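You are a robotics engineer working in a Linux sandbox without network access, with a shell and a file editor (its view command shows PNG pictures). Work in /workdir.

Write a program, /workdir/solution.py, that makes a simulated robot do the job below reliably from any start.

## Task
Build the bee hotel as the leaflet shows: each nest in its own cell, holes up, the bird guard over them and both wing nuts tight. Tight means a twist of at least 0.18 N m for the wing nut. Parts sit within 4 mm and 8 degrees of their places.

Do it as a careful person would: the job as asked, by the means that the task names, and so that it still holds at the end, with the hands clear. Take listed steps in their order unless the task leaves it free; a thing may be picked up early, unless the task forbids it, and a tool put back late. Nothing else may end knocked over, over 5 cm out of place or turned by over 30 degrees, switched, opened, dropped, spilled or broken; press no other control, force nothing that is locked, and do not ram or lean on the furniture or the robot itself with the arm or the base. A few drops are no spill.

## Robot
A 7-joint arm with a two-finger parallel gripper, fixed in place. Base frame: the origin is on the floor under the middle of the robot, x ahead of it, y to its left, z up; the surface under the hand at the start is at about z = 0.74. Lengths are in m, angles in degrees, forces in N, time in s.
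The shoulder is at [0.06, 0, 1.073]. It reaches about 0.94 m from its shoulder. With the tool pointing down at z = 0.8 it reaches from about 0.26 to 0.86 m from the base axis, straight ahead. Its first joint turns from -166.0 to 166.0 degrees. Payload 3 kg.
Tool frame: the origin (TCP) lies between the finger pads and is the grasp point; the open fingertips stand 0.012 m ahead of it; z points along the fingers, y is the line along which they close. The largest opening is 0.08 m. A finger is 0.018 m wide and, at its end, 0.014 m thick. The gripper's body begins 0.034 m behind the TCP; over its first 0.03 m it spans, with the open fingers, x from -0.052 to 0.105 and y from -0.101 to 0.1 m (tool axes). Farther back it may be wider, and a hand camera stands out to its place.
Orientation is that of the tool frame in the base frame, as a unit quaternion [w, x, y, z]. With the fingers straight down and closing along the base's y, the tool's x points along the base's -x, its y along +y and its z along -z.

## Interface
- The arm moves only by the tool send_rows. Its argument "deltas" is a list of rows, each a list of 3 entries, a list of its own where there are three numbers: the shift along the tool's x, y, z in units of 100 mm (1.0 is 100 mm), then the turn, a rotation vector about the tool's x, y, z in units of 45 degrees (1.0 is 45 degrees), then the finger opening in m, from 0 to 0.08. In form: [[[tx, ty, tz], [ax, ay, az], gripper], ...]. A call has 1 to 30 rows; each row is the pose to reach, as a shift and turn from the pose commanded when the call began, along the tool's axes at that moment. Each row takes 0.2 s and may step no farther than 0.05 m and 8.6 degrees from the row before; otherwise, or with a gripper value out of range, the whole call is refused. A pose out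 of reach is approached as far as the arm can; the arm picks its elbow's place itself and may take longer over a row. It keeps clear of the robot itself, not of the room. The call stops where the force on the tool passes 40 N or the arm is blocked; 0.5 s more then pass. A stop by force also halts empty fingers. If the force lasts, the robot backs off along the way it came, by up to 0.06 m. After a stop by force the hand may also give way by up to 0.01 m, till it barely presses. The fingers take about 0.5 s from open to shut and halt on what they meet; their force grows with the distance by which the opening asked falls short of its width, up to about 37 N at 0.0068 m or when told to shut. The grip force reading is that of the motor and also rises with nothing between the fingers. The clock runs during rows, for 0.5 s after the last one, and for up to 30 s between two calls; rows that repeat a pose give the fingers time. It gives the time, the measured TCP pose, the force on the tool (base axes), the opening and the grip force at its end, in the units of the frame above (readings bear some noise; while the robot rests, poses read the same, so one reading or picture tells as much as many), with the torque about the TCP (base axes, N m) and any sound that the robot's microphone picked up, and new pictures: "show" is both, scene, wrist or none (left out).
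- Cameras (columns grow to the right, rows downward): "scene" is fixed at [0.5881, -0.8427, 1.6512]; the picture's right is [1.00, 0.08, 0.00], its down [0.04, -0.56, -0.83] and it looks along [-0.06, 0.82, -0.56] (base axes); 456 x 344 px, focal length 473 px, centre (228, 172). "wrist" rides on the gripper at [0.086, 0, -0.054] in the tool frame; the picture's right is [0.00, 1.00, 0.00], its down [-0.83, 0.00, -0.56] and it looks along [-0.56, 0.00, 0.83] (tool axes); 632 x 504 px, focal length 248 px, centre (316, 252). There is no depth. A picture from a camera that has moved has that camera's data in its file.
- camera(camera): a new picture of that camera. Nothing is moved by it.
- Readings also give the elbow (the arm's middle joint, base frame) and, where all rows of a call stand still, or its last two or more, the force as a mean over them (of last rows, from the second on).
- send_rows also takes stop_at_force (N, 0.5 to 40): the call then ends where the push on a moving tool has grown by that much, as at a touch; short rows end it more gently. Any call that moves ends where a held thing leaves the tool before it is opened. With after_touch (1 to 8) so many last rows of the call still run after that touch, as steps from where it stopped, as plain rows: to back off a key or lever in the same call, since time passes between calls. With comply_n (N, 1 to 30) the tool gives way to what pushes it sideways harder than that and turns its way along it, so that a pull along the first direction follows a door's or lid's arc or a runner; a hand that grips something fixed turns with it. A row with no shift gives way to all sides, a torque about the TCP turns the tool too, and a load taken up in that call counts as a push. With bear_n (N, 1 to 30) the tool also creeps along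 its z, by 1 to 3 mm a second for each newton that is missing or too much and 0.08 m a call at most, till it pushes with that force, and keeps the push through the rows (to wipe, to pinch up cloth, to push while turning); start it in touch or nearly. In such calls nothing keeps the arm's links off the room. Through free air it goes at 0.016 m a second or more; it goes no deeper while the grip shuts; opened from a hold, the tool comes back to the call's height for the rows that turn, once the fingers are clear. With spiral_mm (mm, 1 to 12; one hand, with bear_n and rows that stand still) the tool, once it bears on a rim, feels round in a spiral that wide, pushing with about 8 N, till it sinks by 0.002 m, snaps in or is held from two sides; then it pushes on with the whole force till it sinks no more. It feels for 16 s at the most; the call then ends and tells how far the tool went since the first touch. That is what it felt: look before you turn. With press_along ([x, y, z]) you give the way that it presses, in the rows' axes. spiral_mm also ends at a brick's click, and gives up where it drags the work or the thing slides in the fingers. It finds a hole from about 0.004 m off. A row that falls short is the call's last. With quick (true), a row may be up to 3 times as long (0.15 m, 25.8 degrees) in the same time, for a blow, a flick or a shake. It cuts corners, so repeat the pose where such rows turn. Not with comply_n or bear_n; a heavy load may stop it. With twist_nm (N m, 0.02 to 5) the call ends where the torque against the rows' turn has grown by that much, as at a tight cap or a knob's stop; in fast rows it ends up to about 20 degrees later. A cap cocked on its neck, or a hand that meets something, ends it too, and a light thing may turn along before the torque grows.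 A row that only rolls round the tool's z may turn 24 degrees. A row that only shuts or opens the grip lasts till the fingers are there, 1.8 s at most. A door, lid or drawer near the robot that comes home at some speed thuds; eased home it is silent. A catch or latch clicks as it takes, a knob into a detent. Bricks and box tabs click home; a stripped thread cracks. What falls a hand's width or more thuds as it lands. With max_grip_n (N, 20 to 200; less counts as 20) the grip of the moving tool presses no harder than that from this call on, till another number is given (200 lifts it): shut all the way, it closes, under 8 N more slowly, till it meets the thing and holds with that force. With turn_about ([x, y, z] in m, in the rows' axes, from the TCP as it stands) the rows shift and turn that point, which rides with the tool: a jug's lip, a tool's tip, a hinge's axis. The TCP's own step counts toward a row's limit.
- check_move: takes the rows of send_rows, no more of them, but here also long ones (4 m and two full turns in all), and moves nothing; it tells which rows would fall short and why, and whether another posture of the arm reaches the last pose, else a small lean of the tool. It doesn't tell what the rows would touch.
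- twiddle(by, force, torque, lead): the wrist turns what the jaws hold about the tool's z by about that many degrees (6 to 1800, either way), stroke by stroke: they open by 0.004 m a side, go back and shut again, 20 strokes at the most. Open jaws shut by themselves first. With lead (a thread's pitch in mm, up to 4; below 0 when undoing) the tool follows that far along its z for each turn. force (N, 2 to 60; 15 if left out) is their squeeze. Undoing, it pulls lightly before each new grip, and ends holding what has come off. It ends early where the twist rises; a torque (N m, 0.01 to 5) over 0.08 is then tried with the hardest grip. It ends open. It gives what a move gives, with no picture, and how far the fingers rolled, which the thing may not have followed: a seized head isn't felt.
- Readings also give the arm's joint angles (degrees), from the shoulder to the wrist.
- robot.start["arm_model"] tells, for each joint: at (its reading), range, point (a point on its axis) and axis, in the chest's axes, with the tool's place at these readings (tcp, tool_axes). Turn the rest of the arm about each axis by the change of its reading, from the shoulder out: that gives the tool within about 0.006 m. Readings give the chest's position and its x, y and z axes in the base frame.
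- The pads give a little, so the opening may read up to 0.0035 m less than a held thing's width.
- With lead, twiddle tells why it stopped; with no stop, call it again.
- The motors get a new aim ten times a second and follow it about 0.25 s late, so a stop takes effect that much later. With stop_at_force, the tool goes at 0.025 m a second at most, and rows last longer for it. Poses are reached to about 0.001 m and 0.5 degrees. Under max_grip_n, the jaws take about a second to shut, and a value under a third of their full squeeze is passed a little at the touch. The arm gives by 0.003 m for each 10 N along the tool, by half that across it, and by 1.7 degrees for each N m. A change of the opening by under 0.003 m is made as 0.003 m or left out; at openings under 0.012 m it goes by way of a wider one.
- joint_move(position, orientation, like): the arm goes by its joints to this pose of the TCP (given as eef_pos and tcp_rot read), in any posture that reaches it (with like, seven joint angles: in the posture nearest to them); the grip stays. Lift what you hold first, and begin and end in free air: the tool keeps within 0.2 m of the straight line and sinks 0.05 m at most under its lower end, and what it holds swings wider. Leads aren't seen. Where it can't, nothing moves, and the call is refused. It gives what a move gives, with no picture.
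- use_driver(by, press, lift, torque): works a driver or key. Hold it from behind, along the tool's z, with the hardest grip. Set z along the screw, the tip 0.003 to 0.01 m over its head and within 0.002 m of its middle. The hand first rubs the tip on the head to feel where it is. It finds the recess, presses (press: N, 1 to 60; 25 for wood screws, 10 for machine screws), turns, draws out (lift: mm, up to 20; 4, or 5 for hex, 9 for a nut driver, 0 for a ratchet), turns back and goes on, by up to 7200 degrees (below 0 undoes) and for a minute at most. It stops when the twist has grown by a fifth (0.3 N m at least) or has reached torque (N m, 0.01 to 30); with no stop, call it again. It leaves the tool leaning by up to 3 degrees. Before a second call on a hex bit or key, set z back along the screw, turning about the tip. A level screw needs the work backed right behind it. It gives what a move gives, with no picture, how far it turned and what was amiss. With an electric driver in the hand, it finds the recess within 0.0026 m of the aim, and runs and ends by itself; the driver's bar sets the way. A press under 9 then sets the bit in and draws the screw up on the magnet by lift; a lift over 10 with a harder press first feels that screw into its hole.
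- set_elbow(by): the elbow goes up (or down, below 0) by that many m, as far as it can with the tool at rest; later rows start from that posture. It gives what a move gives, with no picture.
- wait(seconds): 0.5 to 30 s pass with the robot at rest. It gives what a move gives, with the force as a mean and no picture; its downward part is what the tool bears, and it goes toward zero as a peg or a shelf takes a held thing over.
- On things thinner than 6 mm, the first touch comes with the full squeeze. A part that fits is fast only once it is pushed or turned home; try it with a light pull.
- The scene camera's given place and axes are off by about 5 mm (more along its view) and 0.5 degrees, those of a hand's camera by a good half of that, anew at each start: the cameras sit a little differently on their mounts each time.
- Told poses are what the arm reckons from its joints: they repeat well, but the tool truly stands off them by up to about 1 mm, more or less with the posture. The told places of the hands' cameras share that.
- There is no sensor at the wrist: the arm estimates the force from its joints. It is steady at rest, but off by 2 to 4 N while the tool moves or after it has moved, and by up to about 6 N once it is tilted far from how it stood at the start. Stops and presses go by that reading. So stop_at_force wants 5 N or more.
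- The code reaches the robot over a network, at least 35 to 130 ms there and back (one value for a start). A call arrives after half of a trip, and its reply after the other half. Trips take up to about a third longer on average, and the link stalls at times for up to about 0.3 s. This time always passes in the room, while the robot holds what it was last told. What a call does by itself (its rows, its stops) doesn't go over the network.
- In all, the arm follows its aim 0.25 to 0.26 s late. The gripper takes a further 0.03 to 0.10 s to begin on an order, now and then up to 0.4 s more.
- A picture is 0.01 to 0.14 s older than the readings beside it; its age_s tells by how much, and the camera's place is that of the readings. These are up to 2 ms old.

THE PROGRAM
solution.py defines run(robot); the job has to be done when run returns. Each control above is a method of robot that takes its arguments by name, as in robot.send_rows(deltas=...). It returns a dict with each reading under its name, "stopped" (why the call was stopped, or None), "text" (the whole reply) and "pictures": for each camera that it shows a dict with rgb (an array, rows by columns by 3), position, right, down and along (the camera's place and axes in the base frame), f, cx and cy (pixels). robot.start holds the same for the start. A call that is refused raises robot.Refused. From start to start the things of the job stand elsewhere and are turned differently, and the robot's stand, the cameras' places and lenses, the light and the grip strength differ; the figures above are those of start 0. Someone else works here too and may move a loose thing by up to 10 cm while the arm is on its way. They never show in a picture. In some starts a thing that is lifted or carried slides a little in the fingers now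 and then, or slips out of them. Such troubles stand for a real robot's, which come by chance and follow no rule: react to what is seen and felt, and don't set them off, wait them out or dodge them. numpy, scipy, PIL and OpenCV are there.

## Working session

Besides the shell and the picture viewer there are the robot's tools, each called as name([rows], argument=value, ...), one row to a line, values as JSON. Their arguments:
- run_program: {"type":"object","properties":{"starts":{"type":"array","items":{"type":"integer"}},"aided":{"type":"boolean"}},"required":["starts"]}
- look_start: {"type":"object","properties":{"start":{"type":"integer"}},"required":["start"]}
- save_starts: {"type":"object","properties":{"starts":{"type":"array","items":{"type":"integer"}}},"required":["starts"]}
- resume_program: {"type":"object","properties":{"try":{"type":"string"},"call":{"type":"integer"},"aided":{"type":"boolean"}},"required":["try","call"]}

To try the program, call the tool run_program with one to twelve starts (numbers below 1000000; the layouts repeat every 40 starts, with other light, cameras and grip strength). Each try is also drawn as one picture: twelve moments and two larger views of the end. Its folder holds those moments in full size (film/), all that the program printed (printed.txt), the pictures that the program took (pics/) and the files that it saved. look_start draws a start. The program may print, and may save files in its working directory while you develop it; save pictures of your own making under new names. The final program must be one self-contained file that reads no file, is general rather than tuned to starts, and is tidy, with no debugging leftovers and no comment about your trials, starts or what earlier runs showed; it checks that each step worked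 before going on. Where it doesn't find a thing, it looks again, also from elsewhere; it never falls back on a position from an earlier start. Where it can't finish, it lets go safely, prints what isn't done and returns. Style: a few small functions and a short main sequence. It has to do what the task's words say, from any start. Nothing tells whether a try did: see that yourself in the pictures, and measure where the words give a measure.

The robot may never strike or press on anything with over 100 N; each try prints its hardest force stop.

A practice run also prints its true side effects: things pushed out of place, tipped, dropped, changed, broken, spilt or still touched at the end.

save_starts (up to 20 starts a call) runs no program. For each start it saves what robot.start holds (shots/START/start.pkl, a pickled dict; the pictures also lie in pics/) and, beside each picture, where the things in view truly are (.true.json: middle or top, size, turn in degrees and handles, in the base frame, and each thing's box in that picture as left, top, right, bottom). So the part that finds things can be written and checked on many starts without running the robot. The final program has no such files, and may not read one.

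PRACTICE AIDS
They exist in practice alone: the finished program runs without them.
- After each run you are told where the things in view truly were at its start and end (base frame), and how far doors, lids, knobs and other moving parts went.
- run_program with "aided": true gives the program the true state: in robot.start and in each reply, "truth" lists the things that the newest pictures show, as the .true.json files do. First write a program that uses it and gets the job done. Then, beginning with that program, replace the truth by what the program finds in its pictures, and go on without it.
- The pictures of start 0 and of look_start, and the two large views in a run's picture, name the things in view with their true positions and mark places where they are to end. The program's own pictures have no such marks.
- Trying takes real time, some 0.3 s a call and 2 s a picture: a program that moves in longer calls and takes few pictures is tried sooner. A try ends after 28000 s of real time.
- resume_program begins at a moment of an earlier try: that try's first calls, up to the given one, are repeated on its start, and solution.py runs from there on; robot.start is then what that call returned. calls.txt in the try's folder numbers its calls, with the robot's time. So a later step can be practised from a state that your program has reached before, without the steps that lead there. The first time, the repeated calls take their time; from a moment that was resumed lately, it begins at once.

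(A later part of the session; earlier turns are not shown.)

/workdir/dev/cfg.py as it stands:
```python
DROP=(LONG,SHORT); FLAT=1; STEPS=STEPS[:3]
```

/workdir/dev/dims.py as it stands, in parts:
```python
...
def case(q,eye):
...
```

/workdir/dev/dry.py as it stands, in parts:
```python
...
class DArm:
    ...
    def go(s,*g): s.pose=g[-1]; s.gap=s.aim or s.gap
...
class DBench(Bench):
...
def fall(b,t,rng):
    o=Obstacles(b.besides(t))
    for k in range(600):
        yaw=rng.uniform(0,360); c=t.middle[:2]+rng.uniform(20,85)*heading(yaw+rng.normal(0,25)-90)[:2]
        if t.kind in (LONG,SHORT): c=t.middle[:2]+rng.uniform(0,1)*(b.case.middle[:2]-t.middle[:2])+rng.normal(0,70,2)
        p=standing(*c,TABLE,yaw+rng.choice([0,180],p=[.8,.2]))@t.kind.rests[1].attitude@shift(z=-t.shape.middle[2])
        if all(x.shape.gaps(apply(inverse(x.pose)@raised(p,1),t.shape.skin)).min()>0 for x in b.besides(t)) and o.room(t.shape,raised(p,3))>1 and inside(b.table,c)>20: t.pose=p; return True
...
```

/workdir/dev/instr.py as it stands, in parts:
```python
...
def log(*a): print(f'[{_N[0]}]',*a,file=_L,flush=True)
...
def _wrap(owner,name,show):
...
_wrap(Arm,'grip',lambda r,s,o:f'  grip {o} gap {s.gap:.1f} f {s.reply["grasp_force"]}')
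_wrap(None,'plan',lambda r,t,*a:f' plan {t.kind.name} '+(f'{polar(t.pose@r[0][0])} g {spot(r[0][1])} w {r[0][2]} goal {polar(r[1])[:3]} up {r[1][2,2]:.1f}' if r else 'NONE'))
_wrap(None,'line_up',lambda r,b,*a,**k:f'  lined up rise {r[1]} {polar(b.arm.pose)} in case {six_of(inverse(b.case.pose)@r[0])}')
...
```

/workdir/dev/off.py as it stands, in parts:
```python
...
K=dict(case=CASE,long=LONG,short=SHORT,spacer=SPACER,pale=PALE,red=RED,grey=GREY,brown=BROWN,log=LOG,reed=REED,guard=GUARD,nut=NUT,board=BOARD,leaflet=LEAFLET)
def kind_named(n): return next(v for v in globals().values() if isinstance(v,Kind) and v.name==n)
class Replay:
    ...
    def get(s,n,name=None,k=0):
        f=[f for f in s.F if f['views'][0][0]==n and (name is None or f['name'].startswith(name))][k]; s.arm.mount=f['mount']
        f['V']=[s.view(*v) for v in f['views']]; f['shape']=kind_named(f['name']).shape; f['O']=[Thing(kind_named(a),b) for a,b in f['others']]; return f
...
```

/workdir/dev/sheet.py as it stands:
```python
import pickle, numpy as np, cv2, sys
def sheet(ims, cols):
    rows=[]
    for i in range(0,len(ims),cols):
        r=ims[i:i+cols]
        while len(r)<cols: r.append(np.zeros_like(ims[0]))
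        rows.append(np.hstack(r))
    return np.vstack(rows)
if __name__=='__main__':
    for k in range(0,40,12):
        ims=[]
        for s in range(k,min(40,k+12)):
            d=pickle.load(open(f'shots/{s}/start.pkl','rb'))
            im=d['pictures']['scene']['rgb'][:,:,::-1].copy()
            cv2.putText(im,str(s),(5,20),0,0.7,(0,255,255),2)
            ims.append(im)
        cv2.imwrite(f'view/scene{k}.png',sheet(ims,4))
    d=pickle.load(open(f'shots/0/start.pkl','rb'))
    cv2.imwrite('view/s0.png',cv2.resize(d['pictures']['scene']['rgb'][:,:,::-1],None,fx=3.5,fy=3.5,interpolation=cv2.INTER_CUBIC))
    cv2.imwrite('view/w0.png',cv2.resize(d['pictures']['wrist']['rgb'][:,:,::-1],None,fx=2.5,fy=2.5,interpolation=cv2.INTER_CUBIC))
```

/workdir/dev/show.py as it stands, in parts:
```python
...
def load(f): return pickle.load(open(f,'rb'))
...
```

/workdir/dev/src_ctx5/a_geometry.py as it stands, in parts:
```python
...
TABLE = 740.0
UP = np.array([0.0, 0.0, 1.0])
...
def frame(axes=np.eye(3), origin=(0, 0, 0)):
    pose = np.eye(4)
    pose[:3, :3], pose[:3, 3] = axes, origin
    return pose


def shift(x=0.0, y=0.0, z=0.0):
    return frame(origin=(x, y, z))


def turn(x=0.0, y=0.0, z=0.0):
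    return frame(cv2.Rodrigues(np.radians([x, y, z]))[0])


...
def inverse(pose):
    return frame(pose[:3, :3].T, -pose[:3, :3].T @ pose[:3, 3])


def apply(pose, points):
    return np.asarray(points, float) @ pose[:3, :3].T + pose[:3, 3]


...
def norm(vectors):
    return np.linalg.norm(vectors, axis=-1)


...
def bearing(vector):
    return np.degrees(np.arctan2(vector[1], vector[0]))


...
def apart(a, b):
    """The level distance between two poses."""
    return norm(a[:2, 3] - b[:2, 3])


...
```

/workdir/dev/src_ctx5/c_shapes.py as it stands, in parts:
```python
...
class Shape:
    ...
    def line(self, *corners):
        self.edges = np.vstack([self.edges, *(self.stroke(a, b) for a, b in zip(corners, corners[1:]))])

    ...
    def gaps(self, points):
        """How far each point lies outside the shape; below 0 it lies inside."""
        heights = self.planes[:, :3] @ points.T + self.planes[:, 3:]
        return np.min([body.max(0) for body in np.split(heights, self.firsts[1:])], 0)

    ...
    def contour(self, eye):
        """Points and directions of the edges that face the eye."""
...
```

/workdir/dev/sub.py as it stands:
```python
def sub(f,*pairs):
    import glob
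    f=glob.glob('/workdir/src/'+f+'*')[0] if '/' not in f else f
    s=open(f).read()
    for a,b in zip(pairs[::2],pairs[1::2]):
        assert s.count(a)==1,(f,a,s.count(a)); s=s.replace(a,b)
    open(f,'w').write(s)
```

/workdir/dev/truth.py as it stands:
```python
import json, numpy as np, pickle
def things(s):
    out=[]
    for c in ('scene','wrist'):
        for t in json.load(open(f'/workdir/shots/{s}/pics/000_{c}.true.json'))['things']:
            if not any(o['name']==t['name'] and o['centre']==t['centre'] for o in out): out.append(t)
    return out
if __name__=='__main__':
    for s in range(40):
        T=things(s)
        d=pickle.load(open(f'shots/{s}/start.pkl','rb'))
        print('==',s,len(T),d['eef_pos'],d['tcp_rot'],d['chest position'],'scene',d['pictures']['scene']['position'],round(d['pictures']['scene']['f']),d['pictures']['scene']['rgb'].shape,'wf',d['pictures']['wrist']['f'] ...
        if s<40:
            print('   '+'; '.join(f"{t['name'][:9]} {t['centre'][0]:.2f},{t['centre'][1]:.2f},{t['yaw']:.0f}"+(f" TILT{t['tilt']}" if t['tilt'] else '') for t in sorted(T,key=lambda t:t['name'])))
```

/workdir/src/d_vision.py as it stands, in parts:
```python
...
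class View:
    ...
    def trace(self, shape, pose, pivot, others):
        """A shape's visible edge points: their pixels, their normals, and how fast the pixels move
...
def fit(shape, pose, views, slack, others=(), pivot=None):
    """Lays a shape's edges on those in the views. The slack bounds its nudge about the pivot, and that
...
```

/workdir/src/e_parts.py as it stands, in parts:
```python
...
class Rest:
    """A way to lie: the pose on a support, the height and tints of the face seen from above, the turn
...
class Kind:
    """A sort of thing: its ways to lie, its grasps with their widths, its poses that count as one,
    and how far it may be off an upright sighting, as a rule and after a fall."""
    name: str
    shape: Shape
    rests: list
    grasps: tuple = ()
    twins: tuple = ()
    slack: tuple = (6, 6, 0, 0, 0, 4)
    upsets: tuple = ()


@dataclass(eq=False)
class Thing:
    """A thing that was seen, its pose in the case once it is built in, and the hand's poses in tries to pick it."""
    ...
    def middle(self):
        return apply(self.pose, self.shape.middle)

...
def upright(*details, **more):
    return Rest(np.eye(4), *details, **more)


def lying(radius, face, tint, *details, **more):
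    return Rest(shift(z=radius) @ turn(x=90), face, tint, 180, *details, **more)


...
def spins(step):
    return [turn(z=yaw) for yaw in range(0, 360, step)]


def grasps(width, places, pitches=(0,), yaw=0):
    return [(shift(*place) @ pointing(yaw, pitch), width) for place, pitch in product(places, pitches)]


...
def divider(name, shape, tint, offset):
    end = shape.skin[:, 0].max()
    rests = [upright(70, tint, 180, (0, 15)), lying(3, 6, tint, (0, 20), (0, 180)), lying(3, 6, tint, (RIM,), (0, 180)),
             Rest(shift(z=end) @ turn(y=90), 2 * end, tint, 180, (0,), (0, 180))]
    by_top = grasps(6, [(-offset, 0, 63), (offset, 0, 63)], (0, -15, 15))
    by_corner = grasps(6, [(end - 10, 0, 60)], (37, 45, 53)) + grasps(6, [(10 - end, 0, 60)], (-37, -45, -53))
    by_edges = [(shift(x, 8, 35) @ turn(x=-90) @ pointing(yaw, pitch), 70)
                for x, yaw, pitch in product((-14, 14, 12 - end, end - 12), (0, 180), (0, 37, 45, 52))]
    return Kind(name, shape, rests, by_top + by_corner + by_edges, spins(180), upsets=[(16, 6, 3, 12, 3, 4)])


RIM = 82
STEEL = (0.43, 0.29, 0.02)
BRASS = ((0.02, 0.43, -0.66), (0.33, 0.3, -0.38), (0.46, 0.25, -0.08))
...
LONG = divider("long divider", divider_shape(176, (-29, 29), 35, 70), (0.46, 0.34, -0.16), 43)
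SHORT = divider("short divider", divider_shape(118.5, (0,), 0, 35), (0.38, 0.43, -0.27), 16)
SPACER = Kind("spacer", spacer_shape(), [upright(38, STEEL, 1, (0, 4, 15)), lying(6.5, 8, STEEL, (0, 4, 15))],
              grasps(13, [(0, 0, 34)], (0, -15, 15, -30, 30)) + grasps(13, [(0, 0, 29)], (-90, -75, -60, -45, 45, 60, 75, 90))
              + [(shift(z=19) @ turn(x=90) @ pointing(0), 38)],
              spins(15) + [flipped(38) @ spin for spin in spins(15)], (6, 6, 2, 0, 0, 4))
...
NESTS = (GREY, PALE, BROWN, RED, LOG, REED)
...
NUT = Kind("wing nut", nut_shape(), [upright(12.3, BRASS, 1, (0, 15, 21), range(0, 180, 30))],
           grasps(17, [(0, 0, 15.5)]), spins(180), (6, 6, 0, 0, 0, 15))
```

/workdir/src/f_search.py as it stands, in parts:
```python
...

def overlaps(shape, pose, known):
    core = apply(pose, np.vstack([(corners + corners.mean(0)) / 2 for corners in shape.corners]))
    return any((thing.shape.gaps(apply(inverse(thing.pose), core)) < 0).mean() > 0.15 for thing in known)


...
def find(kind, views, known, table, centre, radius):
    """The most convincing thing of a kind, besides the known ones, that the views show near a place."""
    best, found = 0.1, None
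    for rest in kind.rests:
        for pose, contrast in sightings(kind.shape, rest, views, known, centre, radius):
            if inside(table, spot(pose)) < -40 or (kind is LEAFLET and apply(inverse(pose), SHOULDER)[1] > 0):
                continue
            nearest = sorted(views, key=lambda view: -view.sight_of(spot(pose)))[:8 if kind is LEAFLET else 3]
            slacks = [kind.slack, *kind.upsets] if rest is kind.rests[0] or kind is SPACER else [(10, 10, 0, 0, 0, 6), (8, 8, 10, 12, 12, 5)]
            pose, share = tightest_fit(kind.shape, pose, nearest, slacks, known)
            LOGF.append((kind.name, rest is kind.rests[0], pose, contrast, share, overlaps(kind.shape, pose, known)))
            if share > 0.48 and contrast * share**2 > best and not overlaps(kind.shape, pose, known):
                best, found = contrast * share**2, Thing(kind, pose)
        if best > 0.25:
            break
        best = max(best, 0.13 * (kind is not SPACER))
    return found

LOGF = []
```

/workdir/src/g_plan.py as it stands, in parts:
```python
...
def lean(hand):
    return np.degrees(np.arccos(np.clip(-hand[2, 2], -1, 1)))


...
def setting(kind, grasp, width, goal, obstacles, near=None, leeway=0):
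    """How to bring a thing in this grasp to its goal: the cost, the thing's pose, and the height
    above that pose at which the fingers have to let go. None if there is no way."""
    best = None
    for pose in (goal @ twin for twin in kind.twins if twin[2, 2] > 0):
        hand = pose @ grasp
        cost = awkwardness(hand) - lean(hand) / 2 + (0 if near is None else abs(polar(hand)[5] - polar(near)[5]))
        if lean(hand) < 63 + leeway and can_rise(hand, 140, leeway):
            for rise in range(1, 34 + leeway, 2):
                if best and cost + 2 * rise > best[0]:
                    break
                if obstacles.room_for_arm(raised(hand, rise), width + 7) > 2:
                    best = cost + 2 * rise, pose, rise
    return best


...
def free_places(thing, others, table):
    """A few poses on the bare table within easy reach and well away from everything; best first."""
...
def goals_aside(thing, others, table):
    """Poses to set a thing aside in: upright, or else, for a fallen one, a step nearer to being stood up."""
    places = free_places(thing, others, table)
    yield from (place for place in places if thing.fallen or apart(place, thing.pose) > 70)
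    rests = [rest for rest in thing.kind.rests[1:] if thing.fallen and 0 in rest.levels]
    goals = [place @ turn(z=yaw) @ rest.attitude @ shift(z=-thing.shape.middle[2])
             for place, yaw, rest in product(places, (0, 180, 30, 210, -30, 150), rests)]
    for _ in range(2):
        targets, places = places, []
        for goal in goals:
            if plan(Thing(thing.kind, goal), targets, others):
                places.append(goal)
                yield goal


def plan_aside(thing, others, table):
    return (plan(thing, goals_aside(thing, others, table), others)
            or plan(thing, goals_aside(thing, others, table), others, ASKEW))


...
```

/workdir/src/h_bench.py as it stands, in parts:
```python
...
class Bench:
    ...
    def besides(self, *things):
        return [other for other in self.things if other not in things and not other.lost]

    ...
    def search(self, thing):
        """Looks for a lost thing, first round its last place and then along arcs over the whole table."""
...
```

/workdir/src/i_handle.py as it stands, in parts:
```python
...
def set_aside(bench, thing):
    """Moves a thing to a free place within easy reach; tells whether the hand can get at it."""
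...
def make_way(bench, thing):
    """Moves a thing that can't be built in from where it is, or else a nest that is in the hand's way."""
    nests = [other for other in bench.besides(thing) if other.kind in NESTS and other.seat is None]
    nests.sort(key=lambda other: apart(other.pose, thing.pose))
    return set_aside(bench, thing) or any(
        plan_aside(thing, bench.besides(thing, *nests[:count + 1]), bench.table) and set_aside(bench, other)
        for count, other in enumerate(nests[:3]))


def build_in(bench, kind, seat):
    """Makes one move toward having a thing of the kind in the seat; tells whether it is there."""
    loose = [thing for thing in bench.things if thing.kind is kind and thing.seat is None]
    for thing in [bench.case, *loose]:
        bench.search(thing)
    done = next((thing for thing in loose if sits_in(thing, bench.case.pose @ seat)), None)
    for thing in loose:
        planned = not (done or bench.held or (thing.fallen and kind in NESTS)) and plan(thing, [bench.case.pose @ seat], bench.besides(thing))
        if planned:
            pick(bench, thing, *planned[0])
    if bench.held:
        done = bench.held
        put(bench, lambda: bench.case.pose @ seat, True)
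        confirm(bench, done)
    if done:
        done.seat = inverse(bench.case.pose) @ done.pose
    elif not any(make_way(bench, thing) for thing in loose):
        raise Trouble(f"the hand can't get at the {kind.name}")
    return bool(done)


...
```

```bash
cd /workdir && python - <<'E'
import glob,re,numpy as np
seen=set()
for d in sorted(glob.glob('runs/0*')):
    try: L=open(d+'/log.txt').read().split('\n')
    except: continue
    if any('DEV DROP' in l for l in L) and not '031' in d: continue
    plan=None
    for i,l in enumerate(L):
        m=re.match(r'\[(\d+)\]\s+plan (\w+).*?\[\s*([-\d.]+)\s+([-\d.]+)\s+([-\d.]+)',l)
        if m: plan=m
        e=re.search(r'eef_pos: \[([-\d., ]+)\]',l)
        if e and plan and ('left the tool' in l or 'slipped' in L[i+1]) and not any('DEV DROP' in x for x in L[i:i+2]):
            p=1000*np.array(eval(e[1])); r,a,z=map(float,plan.groups()[2:])
            q=np.array([60+r*np.cos(np.radians(a)),r*np.sin(np.radians(a)),z]); row=re.search(r'row (\d+)',l)
            key=(d.split('start')[1],plan[2],round(r/10))
            if key in seen: continue
            seen.add(key); print(d[5:],l.split()[0],plan[2],'row',row and row[1],'up',round(p[2]-q[2]),'away',round(np.linalg.norm((p-q)[:2])),'thud'*('thud' in l))
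E
```

```text
012_start45 [34] long row 13 up 156 away 285 
023_start12 [52] short row 4 up 96 away 6 
023_start12 [233] grey row 3 up 39 away 1 
023_start7 [52] short row 3 up 149 away 2 
023_start8 [140] reed row 3 up 39 away 1 
026_start12 [239] red row 3 up 39 away 1 
026_start14 [71] short row 3 up 51 away 1 
026_start14 [143] nest row 17 up 142 away 387 
026_start9 [88] spacer row 9 up 135 away 163 
028_start24 [143] reed row 9 up 155 away 122 thud
028_start24 [160] reed row 3 up 40 away 1 
028_start26 [194] red row 5 up 109 away 41 thud
030_start32 [194] brown row 7 up 132 away 93 thud
030_start34 [34] long row 4 up 52 away 1 
030_start34 [230] grey row 3 up 39 away 0 
030_start36 [142] reed row 3 up 39 away 3 
030_start38 [51] short row 4 up 51 away 1 
031_start24 [165] short row 3 up 51 away 2 
```

```bash
cd /workdir && cat > dev/tumble.py <<'E'
def strange_ridges(view, known):
    """The view's ridges without those of the known things, blurred a lot and a little."""
    ridges = view.ridges.copy()
    for thing in known:
        pixels, normals, _ = view.trace(thing.shape, thing.pose, thing.pose, [other for other in known if other is not thing])
        for pixel, normal in zip(pixels, normals):
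            way, along = int(np.rint(bearing(normal) / 22.5)), 4 * normal[::-1] * [1, -1]
            for ridge in ridges[(way - 1) % 8], ridges[way % 8], ridges[(way + 1) % 8]:
                cv2.line(ridge, np.int32(pixel - along), np.int32(pixel + along), 0, 4)
    ridges = np.maximum(ridges - np.stack([cv2.blur(ridge, (21, 21)) for ridge in ridges]), 0)
    return [np.stack([cv2.GaussianBlur(cv2.dilate(ridge, np.ones((size, size))), None, size / 2) for ridge in ridges]) for size in (5, 1)]


def tumbled(thing, views, known, N=200000, M=8000, G=14):
    dice, shape = np.random.default_rng(0), thing.shape
    edges = shape.contour(np.array([1e3, 700, 1e3]))
    edges = edges[dice.permutation(len(edges))[:60]]
    points, tangents = np.float32(edges[:, :3] - shape.middle), np.float32(edges[:, 3:])
    maps = [strange_ridges(view, known) for view in views]

    def scores(places, turns, sharp):
        total, axes = 0, np.float32(turns.as_matrix())
        for view, ridges in zip(views, maps):
            to_camera = np.float32(inverse(view.camera))
            local = np.swapaxes(to_camera[:3, :3] @ axes, 1, 2)
            seen, ways = points @ local + np.float32(apply(to_camera, places))[:, None], tangents @ local
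            pixels = view.pixels(seen).astype(int)
            along = ways[..., :2] - seen[..., :2] * ways[..., 2:] / seen[..., 2:]
            way = np.rint(np.arctan2(along[..., 1], along[..., 0]) * 8 / np.pi + 4).astype(int) % 8
            total += np.sqrt(ridges[sharp][way, pixels[..., 1].clip(0, 503), pixels[..., 0].clip(0, 631)].mean(1))
        return total
    places = np.r_[thing.middle[:2], TABLE + 55] + dice.normal(0, (35, 35, 0), (N, 3)) + dice.uniform(-55, 60, (N, 1)) * UP
    turns = Rotation.from_quat(dice.normal(size=(N, 4)))
    merit = np.concatenate([scores(places[k:k + M], turns[k:k + M], 0) for k in range(0, N, M)])
    keep = np.argsort(-merit)[:M // 4]
    places, turns = places[keep], turns[keep]
    for g, spread in enumerate(np.geomspace(10, 1.5, G)):
        count, sharp = len(places), int(g > G / 2)
        tries = max(4, 2*M // count)
        noise = dice.normal(0, spread, (count, tries, 6)) * (dice.random((count, tries, 6)) < 0.5)
        noise[:, 0] = 0
        noise, parent = noise.reshape(-1, 6), np.repeat(np.arange(count), tries)
        places, turns = places[parent] + turns[parent].apply(noise[:, :3]), turns[parent] * Rotation.from_rotvec(noise[:, 3:], degrees=True)
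        merit = scores(places, turns, sharp).reshape(count, tries)
        best = np.arange(count) * tries + merit.argmax(1)
        keep = best[np.argsort(-merit.max(1))[:int(count * 0.72)]]
        places, turns = places[keep], turns[keep]
    out = []
    for place, axes in zip(places, turns.as_matrix()):
        for flip in (np.eye(4), turn(x=180)):
            pose, share = fit(shape, frame(axes, place) @ flip @ shift(*-shape.middle), views, (6, 6, 6, 5, 5, 5), known)
            if not overlaps(shape, pose, known): out.append((share, pose))
    return sorted(out, key=lambda e: -e[0])
E
cat > dev/ttum.py <<'E'
import sys; sys.path.insert(0,'/workdir/dev')
import off; from off import *
exec(open('/workdir/dev/tumble.py').read())
def tilt(p): return round(float(np.degrees(np.arccos(np.clip(p[2,2],-1,1)))))
CASES=[('031_start22',177,'short'),('031_start22',220,'short'),('031_start24',194,'short'),('031_start24',254,'short'),('031_start27',149,'short'),('031_start38',143,'long'),('027_start11',135,'long'),('027_start21',111,'short')]
for r,n,k in CASES:
    R=Replay(r); T=pickle.load(open(R.d+'/truth.pkl','rb')); kind=K[k]
    fs=[f for f in R.F if len(f['views'])>=2 and f['views'][-1][0]==n and f['name']==kind.name and f['slack'][0]==5]
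    if not fs: print(r,n,'none'); continue
    f=min(fs,key=lambda f:f['share']) if n!=254 else max(fs,key=lambda f:f['before'][2,3]); R.arm.mount=f['mount']; V=[R.view(*v) for v in f['views']]
    O=[Thing(kind_named(a),b) for a,b in f['others']]; t=Thing(kind,f['before'])
    x=min((x for v in f['views'] for x in T.get(v[0],[]) if x['name'].endswith(kind.name)),key=lambda x:norm(1000*np.array(x['centre'][:2])-t.middle[:2])); m=1000*np.array(x['centre'])
    t0=time.time(); out=tumbled(t,V,O,*map(int,sys.argv[1:]))
    print(r[-2:],n,'tilt',x['tilt'],'from',(m-t.middle)[:2].round(),[(round(float(s),2),int(norm(apply(p,kind.shape.middle)-m)),tilt(p)) for s,p in out[:5]],f'{time.time()-t0:.0f}s',flush=True)
E
timeout 570 python dev/ttum.py
```

```text
22 177 tilt 144 from [ -29. -145.] [(0.58, 130, 35), (0.54, 140, 86), (0.54, 141, 94), (0.54, 141, 86), (0.53, 137, 145)] 7s
22 220 tilt 29 from [-1.  4.] [(0.84, 1, 29), (0.7, 1, 151), (0.54, 79, 90), (0.53, 79, 90), (0.46, 74, 29)] 7s
24 194 tilt 29 from [3. 1.] [(0.86, 0, 29), (0.86, 0, 29), (0.86, 0, 29), (0.7, 0, 151), (0.7, 0, 151)] 6s
24 254 tilt 29 from [26. 42.] [(0.81, 0, 29), (0.79, 158, 64), (0.79, 158, 64), (0.68, 0, 151), (0.65, 158, 116)] 7s
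27 149 tilt 90 from [-11.   9.] [(0.82, 0, 89), (0.82, 0, 89), (0.82, 0, 89), (0.82, 0, 89), (0.82, 0, 89)] 7s
38 143 tilt 27 from [-6. 11.] [(0.83, 0, 27), (0.83, 0, 27), (0.82, 0, 27), (0.82, 0, 27), (0.8, 1, 153)] 7s
11 135 tilt 90 from [34. 40.] [(0.8, 0, 90), (0.8, 0, 90), (0.8, 0, 90), (0.8, 0, 90), (0.8, 0, 90)] 7s
21 111 tilt 90 from [31. 18.] [(0.81, 0, 90), (0.81, 0, 90), (0.81, 0, 90), (0.81, 0, 90), (0.81, 0, 90)] 7s
```

```bash
cd /workdir && python - <<'E'
import sys; sys.path.insert(0,'dev')
from sub import sub
sub('f_','''def overlaps(shape, pose, known):''','''def strange_ridges(view, known):
    """A view's ridges without those of the known things, once widened and once sharp."""
    ridges = view.ridges.copy()
    for thing in known:
        pixels, normals, _ = view.trace(thing.shape, thing.pose, thing.pose, [other for other in known if other is not thing])
        for (pixel, normal), beside in product(zip(pixels, normals), (-1, 0, 1)):
            along = 4 * normal[::-1] * [1, -1]
            cv2.line(ridges[(round(bearing(normal) / 22.5) + beside) % 8], np.int32(pixel - along), np.int32(pixel + along), 0, 4)
    ridges = [np.maximum(ridge - cv2.blur(ridge, (21, 21)), 0) for ridge in ridges]
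    return [np.stack([cv2.GaussianBlur(cv2.dilate(ridge, np.ones((size, size))), None, size / 2) for ridge in ridges])
            for size in (5, 1)]


def ridge_scores(edges, places, turns, views, ridges):
    """For many poses at once, how well the edge points lie on ridges of their direction."""
    total, axes = 0, np.float32(turns.as_matrix())
    for view, ridge in zip(views, ridges):
        to_camera = np.float32(inverse(view.camera))
        local = np.swapaxes(to_camera[:3, :3] @ axes, 1, 2)
        seen, tangents = edges[:, :3] @ local + np.float32(apply(to_camera, places))[:, None], edges[:, 3:] @ local
        pixels, along = view.pixels(seen).astype(int), tangents - seen * tangents[..., 2:] / seen[..., 2:]
        way = np.rint(np.arctan2(along[..., 1], along[..., 0]) * 8 / np.pi + 4).astype(int) % 8
        total += np.sqrt(ridge[way, pixels[..., 1].clip(0, 503), pixels[..., 0].clip(0, 631)].mean(1))
    return total


def tumbles(shape, views, known, centre, batch=8000):
    """Likely poses of a shape that came to rest near a place in any attitude, by a narrowing random search."""
    dice = np.random.default_rng(0)
    edges = np.float32(dice.permutation(shape.contour(np.array([1000, 700, 1000])))[:60] - np.r_[shape.middle, 0, 0, 0])
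    wide, sharp = zip(*(strange_ridges(view, known) for view in views))
    places = np.c_[dice.normal(centre[:2], 60, (50 * batch, 2)), TABLE + dice.uniform(0, 140, 50 * batch)]
    turns = Rotation.from_quat(dice.normal(size=(len(places), 4)))
    scores = [ridge_scores(edges, places[k:k + batch], turns[k:k + batch], views, wide) for k in range(0, len(places), batch)]
    keep = np.argsort(-np.concatenate(scores))[:batch // 3]
    for spread in np.geomspace(10, 1.5, 15):
        parents = np.repeat(keep, 2 * batch // len(keep))
        steps = dice.normal(0, spread, (len(parents), 6)) * (dice.random((len(parents), 6)) < 0.5)
        steps[::len(parents) // len(keep)] = 0
        places, turns = places[parents] + steps[:, :3], turns[parents] * Rotation.from_rotvec(steps[:, 3:], degrees=True)
        scores = ridge_scores(edges, places, turns, views, wide if spread > 4 else sharp).reshape(len(keep), -1)
        heirs = np.arange(len(keep)) * scores.shape[1] + scores.argmax(1)
        keep = heirs[np.argsort(-scores.max(1))[:int(0.72 * len(keep))]]
    return [frame(turns[k].as_matrix(), places[k]) @ end @ shift(*-shape.middle) for k in keep for end in (np.eye(4), turn(x=180))]


def overlaps(shape, pose, known):''',
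'''        best = max(best, 0.13 * (kind is not SPACER))
    return found
''','''        best = max(best, 0.13 * (kind is not SPACER))
    for pose in tumbles(kind.shape, views, known, centre) if best < 0.25 and radius < 300 and kind.grasps else []:
        pose, share = fit(kind.shape, pose, views, (6, 6, 6, 5, 5, 5), known)
        LOGF.append((kind.name, None, pose, 0.5, share, overlaps(kind.shape, pose, known)))
        if share > 0.66 and 0.5 * share**2 > best and not overlaps(kind.shape, pose, known):
            best, found = 0.5 * share**2, Thing(kind, pose)
    return found
''')
E
cat > dev/ttum.py <<'E'
import sys; sys.path.insert(0,'/workdir/dev')
import off; from off import *
def tilt(p): return round(float(np.degrees(np.arccos(np.clip(p[2,2],-1,1)))))
for r in sys.argv[1:]:
    R=Replay(r); T=pickle.load(open(R.d+'/truth.pkl','rb')); seen=[]
    for f in R.F:
        if len(f['views'])!=3 or f['share']>0.45 or f['slack'][0]!=5: continue
        kind=kind_named(f['name']); n=f['views'][-1][0]; t=Thing(kind,f['before'])
        c=[x for v in f['views'] for x in T.get(v[0],[]) if x['name'].endswith(kind.name) and abs(x['tilt'])>7]
        if not c: continue
        x=min(c,key=lambda x:norm(1000*np.array(x['centre'])-t.middle)); m=1000*np.array(x['centre'])
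        if norm(m[:2]-t.middle[:2])>200 or any(norm(m-s)<5 for s in seen): continue
        seen.append(m); R.arm.mount=f['mount']; V=[R.view(*v) for v in f['views']]; O=[Thing(kind_named(a),b) for a,b in f['others']]
        t0=time.time(); out=[fit(kind.shape,p,V,(6,6,6,5,5,5),O) for p in tumbles(kind.shape,V,O,t.middle)]
        out=sorted([(round(float(s),2),int(norm(apply(p,kind.shape.middle)-m)),tilt(p)) for p,s in out if not overlaps(kind.shape,p,O)])[::-1]
        print(r[:3],r[-2:],n,kind.name[:5],'tilt',x['tilt'],'off',int(norm((m-t.middle)[:2])),out[:1],'false',[o for o in out if o[1]>12][:1],f'{time.time()-t0:.0f}s',flush=True)
E
timeout 580 python dev/ttum.py 031_start22 031_start24 031_start27 024_start1 024_start15 024_start19 024_start4 025_start15 025_start19 025_start4 026_start9 026_start12 026_start14 027_start14 027_start21 028_start24 030_start36
```

```text
031 22 47 long  tilt 90 off 44 [(0.85, 2, 89)] false [] 9s
031 22 177 short tilt 144 off 147 [(0.61, 134, 35)] false [(0.61, 134, 35)] 8s
031 22 220 short tilt 29 off 3 [(0.84, 1, 29)] false [(0.49, 54, 31)] 8s
031 24 46 long  tilt 90 off 42 [(0.87, 1, 89)] false [] 8s
031 24 194 short tilt 29 off 2 [(0.86, 0, 29)] false [(0.68, 88, 72)] 9s
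031 27 46 long  tilt 90 off 27 [(0.83, 1, 90)] false [] 9s
031 27 75 long  tilt 90 off 98 [(0.76, 1, 90)] false [] 9s
031 27 130 short tilt 8 off 100 [(0.73, 148, 103)] false [(0.73, 148, 103)] 8s
031 27 149 short tilt 90 off 14 [(0.82, 0, 89)] false [] 9s
024 t1 44 nest  tilt 90 off 92 [(0.87, 2, 90)] false [(0.5, 282, 119)] 9s
024 15 44 nest  tilt 90 off 92 [(0.87, 2, 90)] false [(0.5, 282, 119)] 8s
024 19 44 nest  tilt 90 off 55 [(0.88, 2, 91)] false [] 8s
024 t4 45 nest  tilt 90 off 82 [(0.93, 2, 89)] false [] 7s
024 t4 91 nest  tilt 90 off 77 [(0.89, 1, 89)] false [(0.3, 183, 90)] 8s
024 t4 155 reed  tilt 91 off 67 [(0.68, 2, 92)] false [] 8s
024 t4 175 reed  tilt 91 off 117 [(0.7, 3, 92)] false [(0.47, 143, 55)] 8s
025 15 81 reed  tilt 91 off 65 [(0.67, 3, 92)] false [] 8s
025 15 139 pale  tilt 90 off 56 [(0.93, 1, 90)] false [] 8s
025 15 281 brown tilt 90 off 71 [(0.75, 1, 90)] false [(0.53, 183, 150)] 8s
025 15 344 grey  tilt 90 off 47 [(0.77, 1, 90)] false [(0.39, 45, 89)] 8s
025 19 45 nest  tilt 90 off 58 [(0.85, 2, 88)] false [] 8s
025 19 133 reed  tilt 91 off 51 [(0.63, 5, 88)] false [] 8s
025 19 153 reed  tilt 91 off 57 [(0.57, 3, 86)] false [] 8s
025 19 291 red n tilt 90 off 84 [(0.51, 123, 72)] false [(0.51, 123, 72)] 8s
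026 t9 97 space tilt 90 off 66 [(0.74, 1, 90)] false [] 8s
026 12 248 red n tilt 90 off 79 [(0.87, 1, 90)] false [] 8s
026 14 152 nest  tilt 90 off 142 [(0.83, 1, 90)] false [(0.6, 208, 90)] 9s
027 14 83 wing  tilt 90 off 89 [(0.73, 1, 88)] false [] 8s
027 14 136 space tilt 100 off 58 [(0.69, 70, 94)] false [(0.69, 70, 94)] 8s
027 14 136 space tilt 90 off 56 [(0.69, 58, 94)] false [(0.69, 58, 94)] 8s
027 21 44 wing  tilt 22 off 17 [(0.89, 1, 21)] false [] 8s
027 21 111 short tilt 90 off 39 [(0.81, 0, 90)] false [] 8s
028 24 152 reed  tilt 91 off 58 [(0.47, 182, 91)] false [(0.47, 182, 91)] 9s
030 36 151 reed  tilt 89 off 63 [(0.62, 2, 84)] false [(0.46, 216, 85)] 8s
```

```bash
cd /workdir && python - <<'E'
import sys; sys.path.insert(0,'dev')
from sub import sub
sub('e_','''    rests = [upright(70, tint, 180, (0, 15)), lying(3, 6, tint, (0, 20), (0, 180)), lying(3, 6, tint, (RIM,), (0, 180)),
             Rest(shift(z=end) @ turn(y=90), 2 * end, tint, 180, (0,), (0, 180))]
''','''    rests = [upright(70, tint, 180, (0, 15)), lying(3, 6, tint, (0, 20), (0, 180))]
''','RIM = 82\n','',
"product((-14, 14, 12 - end, end - 12), (0, 180), (0, 37, 45, 52))]","product(np.linspace(12 - end, end - 12, 4), (0, 180), (0, 37, 45, 52))]",
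'''    return Kind(name, shape, rests, by_top + by_corner + by_edges, spins(180), upsets=[(16, 6, 3, 12, 3, 4)])
''','''    return Kind(name, shape, rests, by_top + by_corner + by_edges, spins(180),
                upsets=[(16, 6, 3, 12, 3, 4)], perches=[shift(z=end) @ turn(y=90)], drop=7)
''',
'''    and how far it may be off an upright sighting, as a rule and after a fall."""''','''    how far it may be off an upright sighting as a rule and after a fall, attitudes that it passes
    through to be stood up, and how far above its place it may be let go."""''',
'''    upsets: tuple = ()
''','''    upsets: tuple = ()
    perches: tuple = ()
    drop: int = 33
''',
"grasps(17, [(0, 0, 15.5)]), spins(180), (6, 6, 0, 0, 0, 15))","grasps(17, [(0, 0, 15.5)]) + grasps(37, [(0, 0, 17)], (-52, -45, 45, 52), 90), spins(180), (6, 6, 0, 0, 0, 15), drop=7)")
sub('g_','range(1, 34 + leeway, 2)','range(1, kind.drop + leeway + 1, 2)',
'''    rests = [rest for rest in thing.kind.rests[1:] if thing.fallen and 0 in rest.levels]
    goals = [place @ turn(z=yaw) @ rest.attitude @ shift(z=-thing.shape.middle[2])
             for place, yaw, rest in product(places, (0, 180, 30, 210, -30, 150), rests)]
''','''    attitudes = [*thing.kind.perches, *(rest.attitude for rest in thing.kind.rests[1:])] * thing.fallen
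    goals = [place @ turn(z=yaw) @ attitude @ shift(z=-thing.shape.middle[2])
             for attitude, place, yaw in product(attitudes, places, (0, 180, 30, 210, -30, 150))]
''')
sub('i_','''or else a nest that is in the hand's way."""
    nests = [other for other in bench.besides(thing) if other.kind in NESTS and other.seat is None]
    nests.sort(key=lambda other: apart(other.pose, thing.pose))
    return set_aside(bench, thing) or any(
        plan_aside(thing, bench.besides(thing, *nests[:count + 1]), bench.table) and set_aside(bench, other)
        for count, other in enumerate(nests[:3]))
''','''or else a loose part that is in the hand's way."""
    tall = [other for other in bench.besides(thing) if other.kind in (*NESTS, LONG, SHORT, SPACER) and other.seat is None]
    tall.sort(key=lambda other: other.shape.gaps(apply(inverse(other.pose), [thing.middle]))[0])
    return set_aside(bench, thing) or any(
        plan_aside(thing, bench.besides(thing, *tall[:count + 1]), bench.table) and set_aside(bench, other)
        for count, other in enumerate(tall[:4]))
''','''        planned = not (done or bench.held or (thing.fallen and kind in NESTS)) and plan(thing, [bench.case.pose @ seat], bench.besides(thing))
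''','''        ready = not done and not bench.held and (kind is SPACER or not thing.fallen)
        planned = ready and plan(thing, [bench.case.pose @ seat], bench.besides(thing))
''')
sub('dev/instr.py',"_wrap(None,'plan',lambda r,t,*a:f' plan","_wrap(None,'plan',lambda r,t,*a:None if t not in _B[0].things else f' plan")
E
cat > dev/t1.py <<'E'
import sys; sys.path.insert(0,'/workdir/dev')
from dry import *
for s in (0,10,18,32):
  for yaw in (0,50,100,200,290):
    b=DBench(s); t=[t for t in b.things if t.kind is NUT][0]; p=free_places(t,b.besides(t),b.table)[1]; t.pose=p@turn(z=yaw)@shift(z=8.5)@turn(x=90)
    r=plan_aside(t,b.besides(t),b.table); print(s,yaw,r and (round(lean(t.pose@r[0][0])),r[0][2]),end='; ')
E
python dev/t1.py; time timeout 500 python dev/dry.py whole
```

```text
0 0 None; 0 50 None; 0 100 None; 0 200 None; 0 290 None; 10 0 None; 10 50 None; 10 100 None; 10 200 None; 10 290 None; 39 of 40 mean picks 1.35
1 True space(r463 l15 s143) red n(r838 l15 s-10) brown(r886 l38 s18)Traceback (most recent call last):
  File "/workdir/dev/t1.py", line 5, in <module>
    b=DBench(s); t=[t for t in b.things if t.kind is NUT][0]; p=free_places(t,b.besides(t),b.table)[1]; t.pose=p@turn(z=yaw)@shift(z=8.5)@turn(x=90)
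                                                                ~~~~~~~~~~~~~~~~~~~~~~~~~~~~~~~~~~~^^^
IndexError: list index out of range

real	6m1.422s
user	11m49.352s
sys	0m0.707s
```

```bash
cd /workdir; ls; ls dev src; wc -l src/*.py; cat dev/build.sh
```

```text
__pycache__
data
dev
pics
runs
shots
solution.py
src
start0
view
dev:
ba.py
build.sh
cfg.py
collect.py
dims.py
dims2.py
drop.py
drop2.py
drop3.py
dry.py
endcheck.py
instr.py
l.sh
layouts.py
lg.sh
lib0.py
off.py
pics.py
q.pkl
resume.py
sheet.py
show.py
src_ctx4
src_ctx5
sub.py
t1.py
tdiv.py
tfind.py
tlie.py
tnut.py
tnut2.py
topmap.py
tplan.py
tr.sh
truth.py
ttum.py
tumble.py
why.py

src:
a_geometry.py
b_arm.py
c_shapes.py
d_vision.py
e_parts.py
f_search.py
g_plan.py
h_bench.py
i_handle.py
j_main.py
   96 src/a_geometry.py
  133 src/b_arm.py
  218 src/c_shapes.py
  146 src/d_vision.py
  127 src/e_parts.py
  153 src/f_search.py
  161 src/g_plan.py
  136 src/h_bench.py
  255 src/i_handle.py
   29 src/j_main.py
 1454 total
#!/bin/bash
# usage: dev/build.sh file...   (default: all of src)
cd /workdir
if [ $# -eq 0 ]; then cat src/*.py > solution.py; else cat "$@" > solution.py; fi
python -m py_compile solution.py && wc -l solution.py
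```

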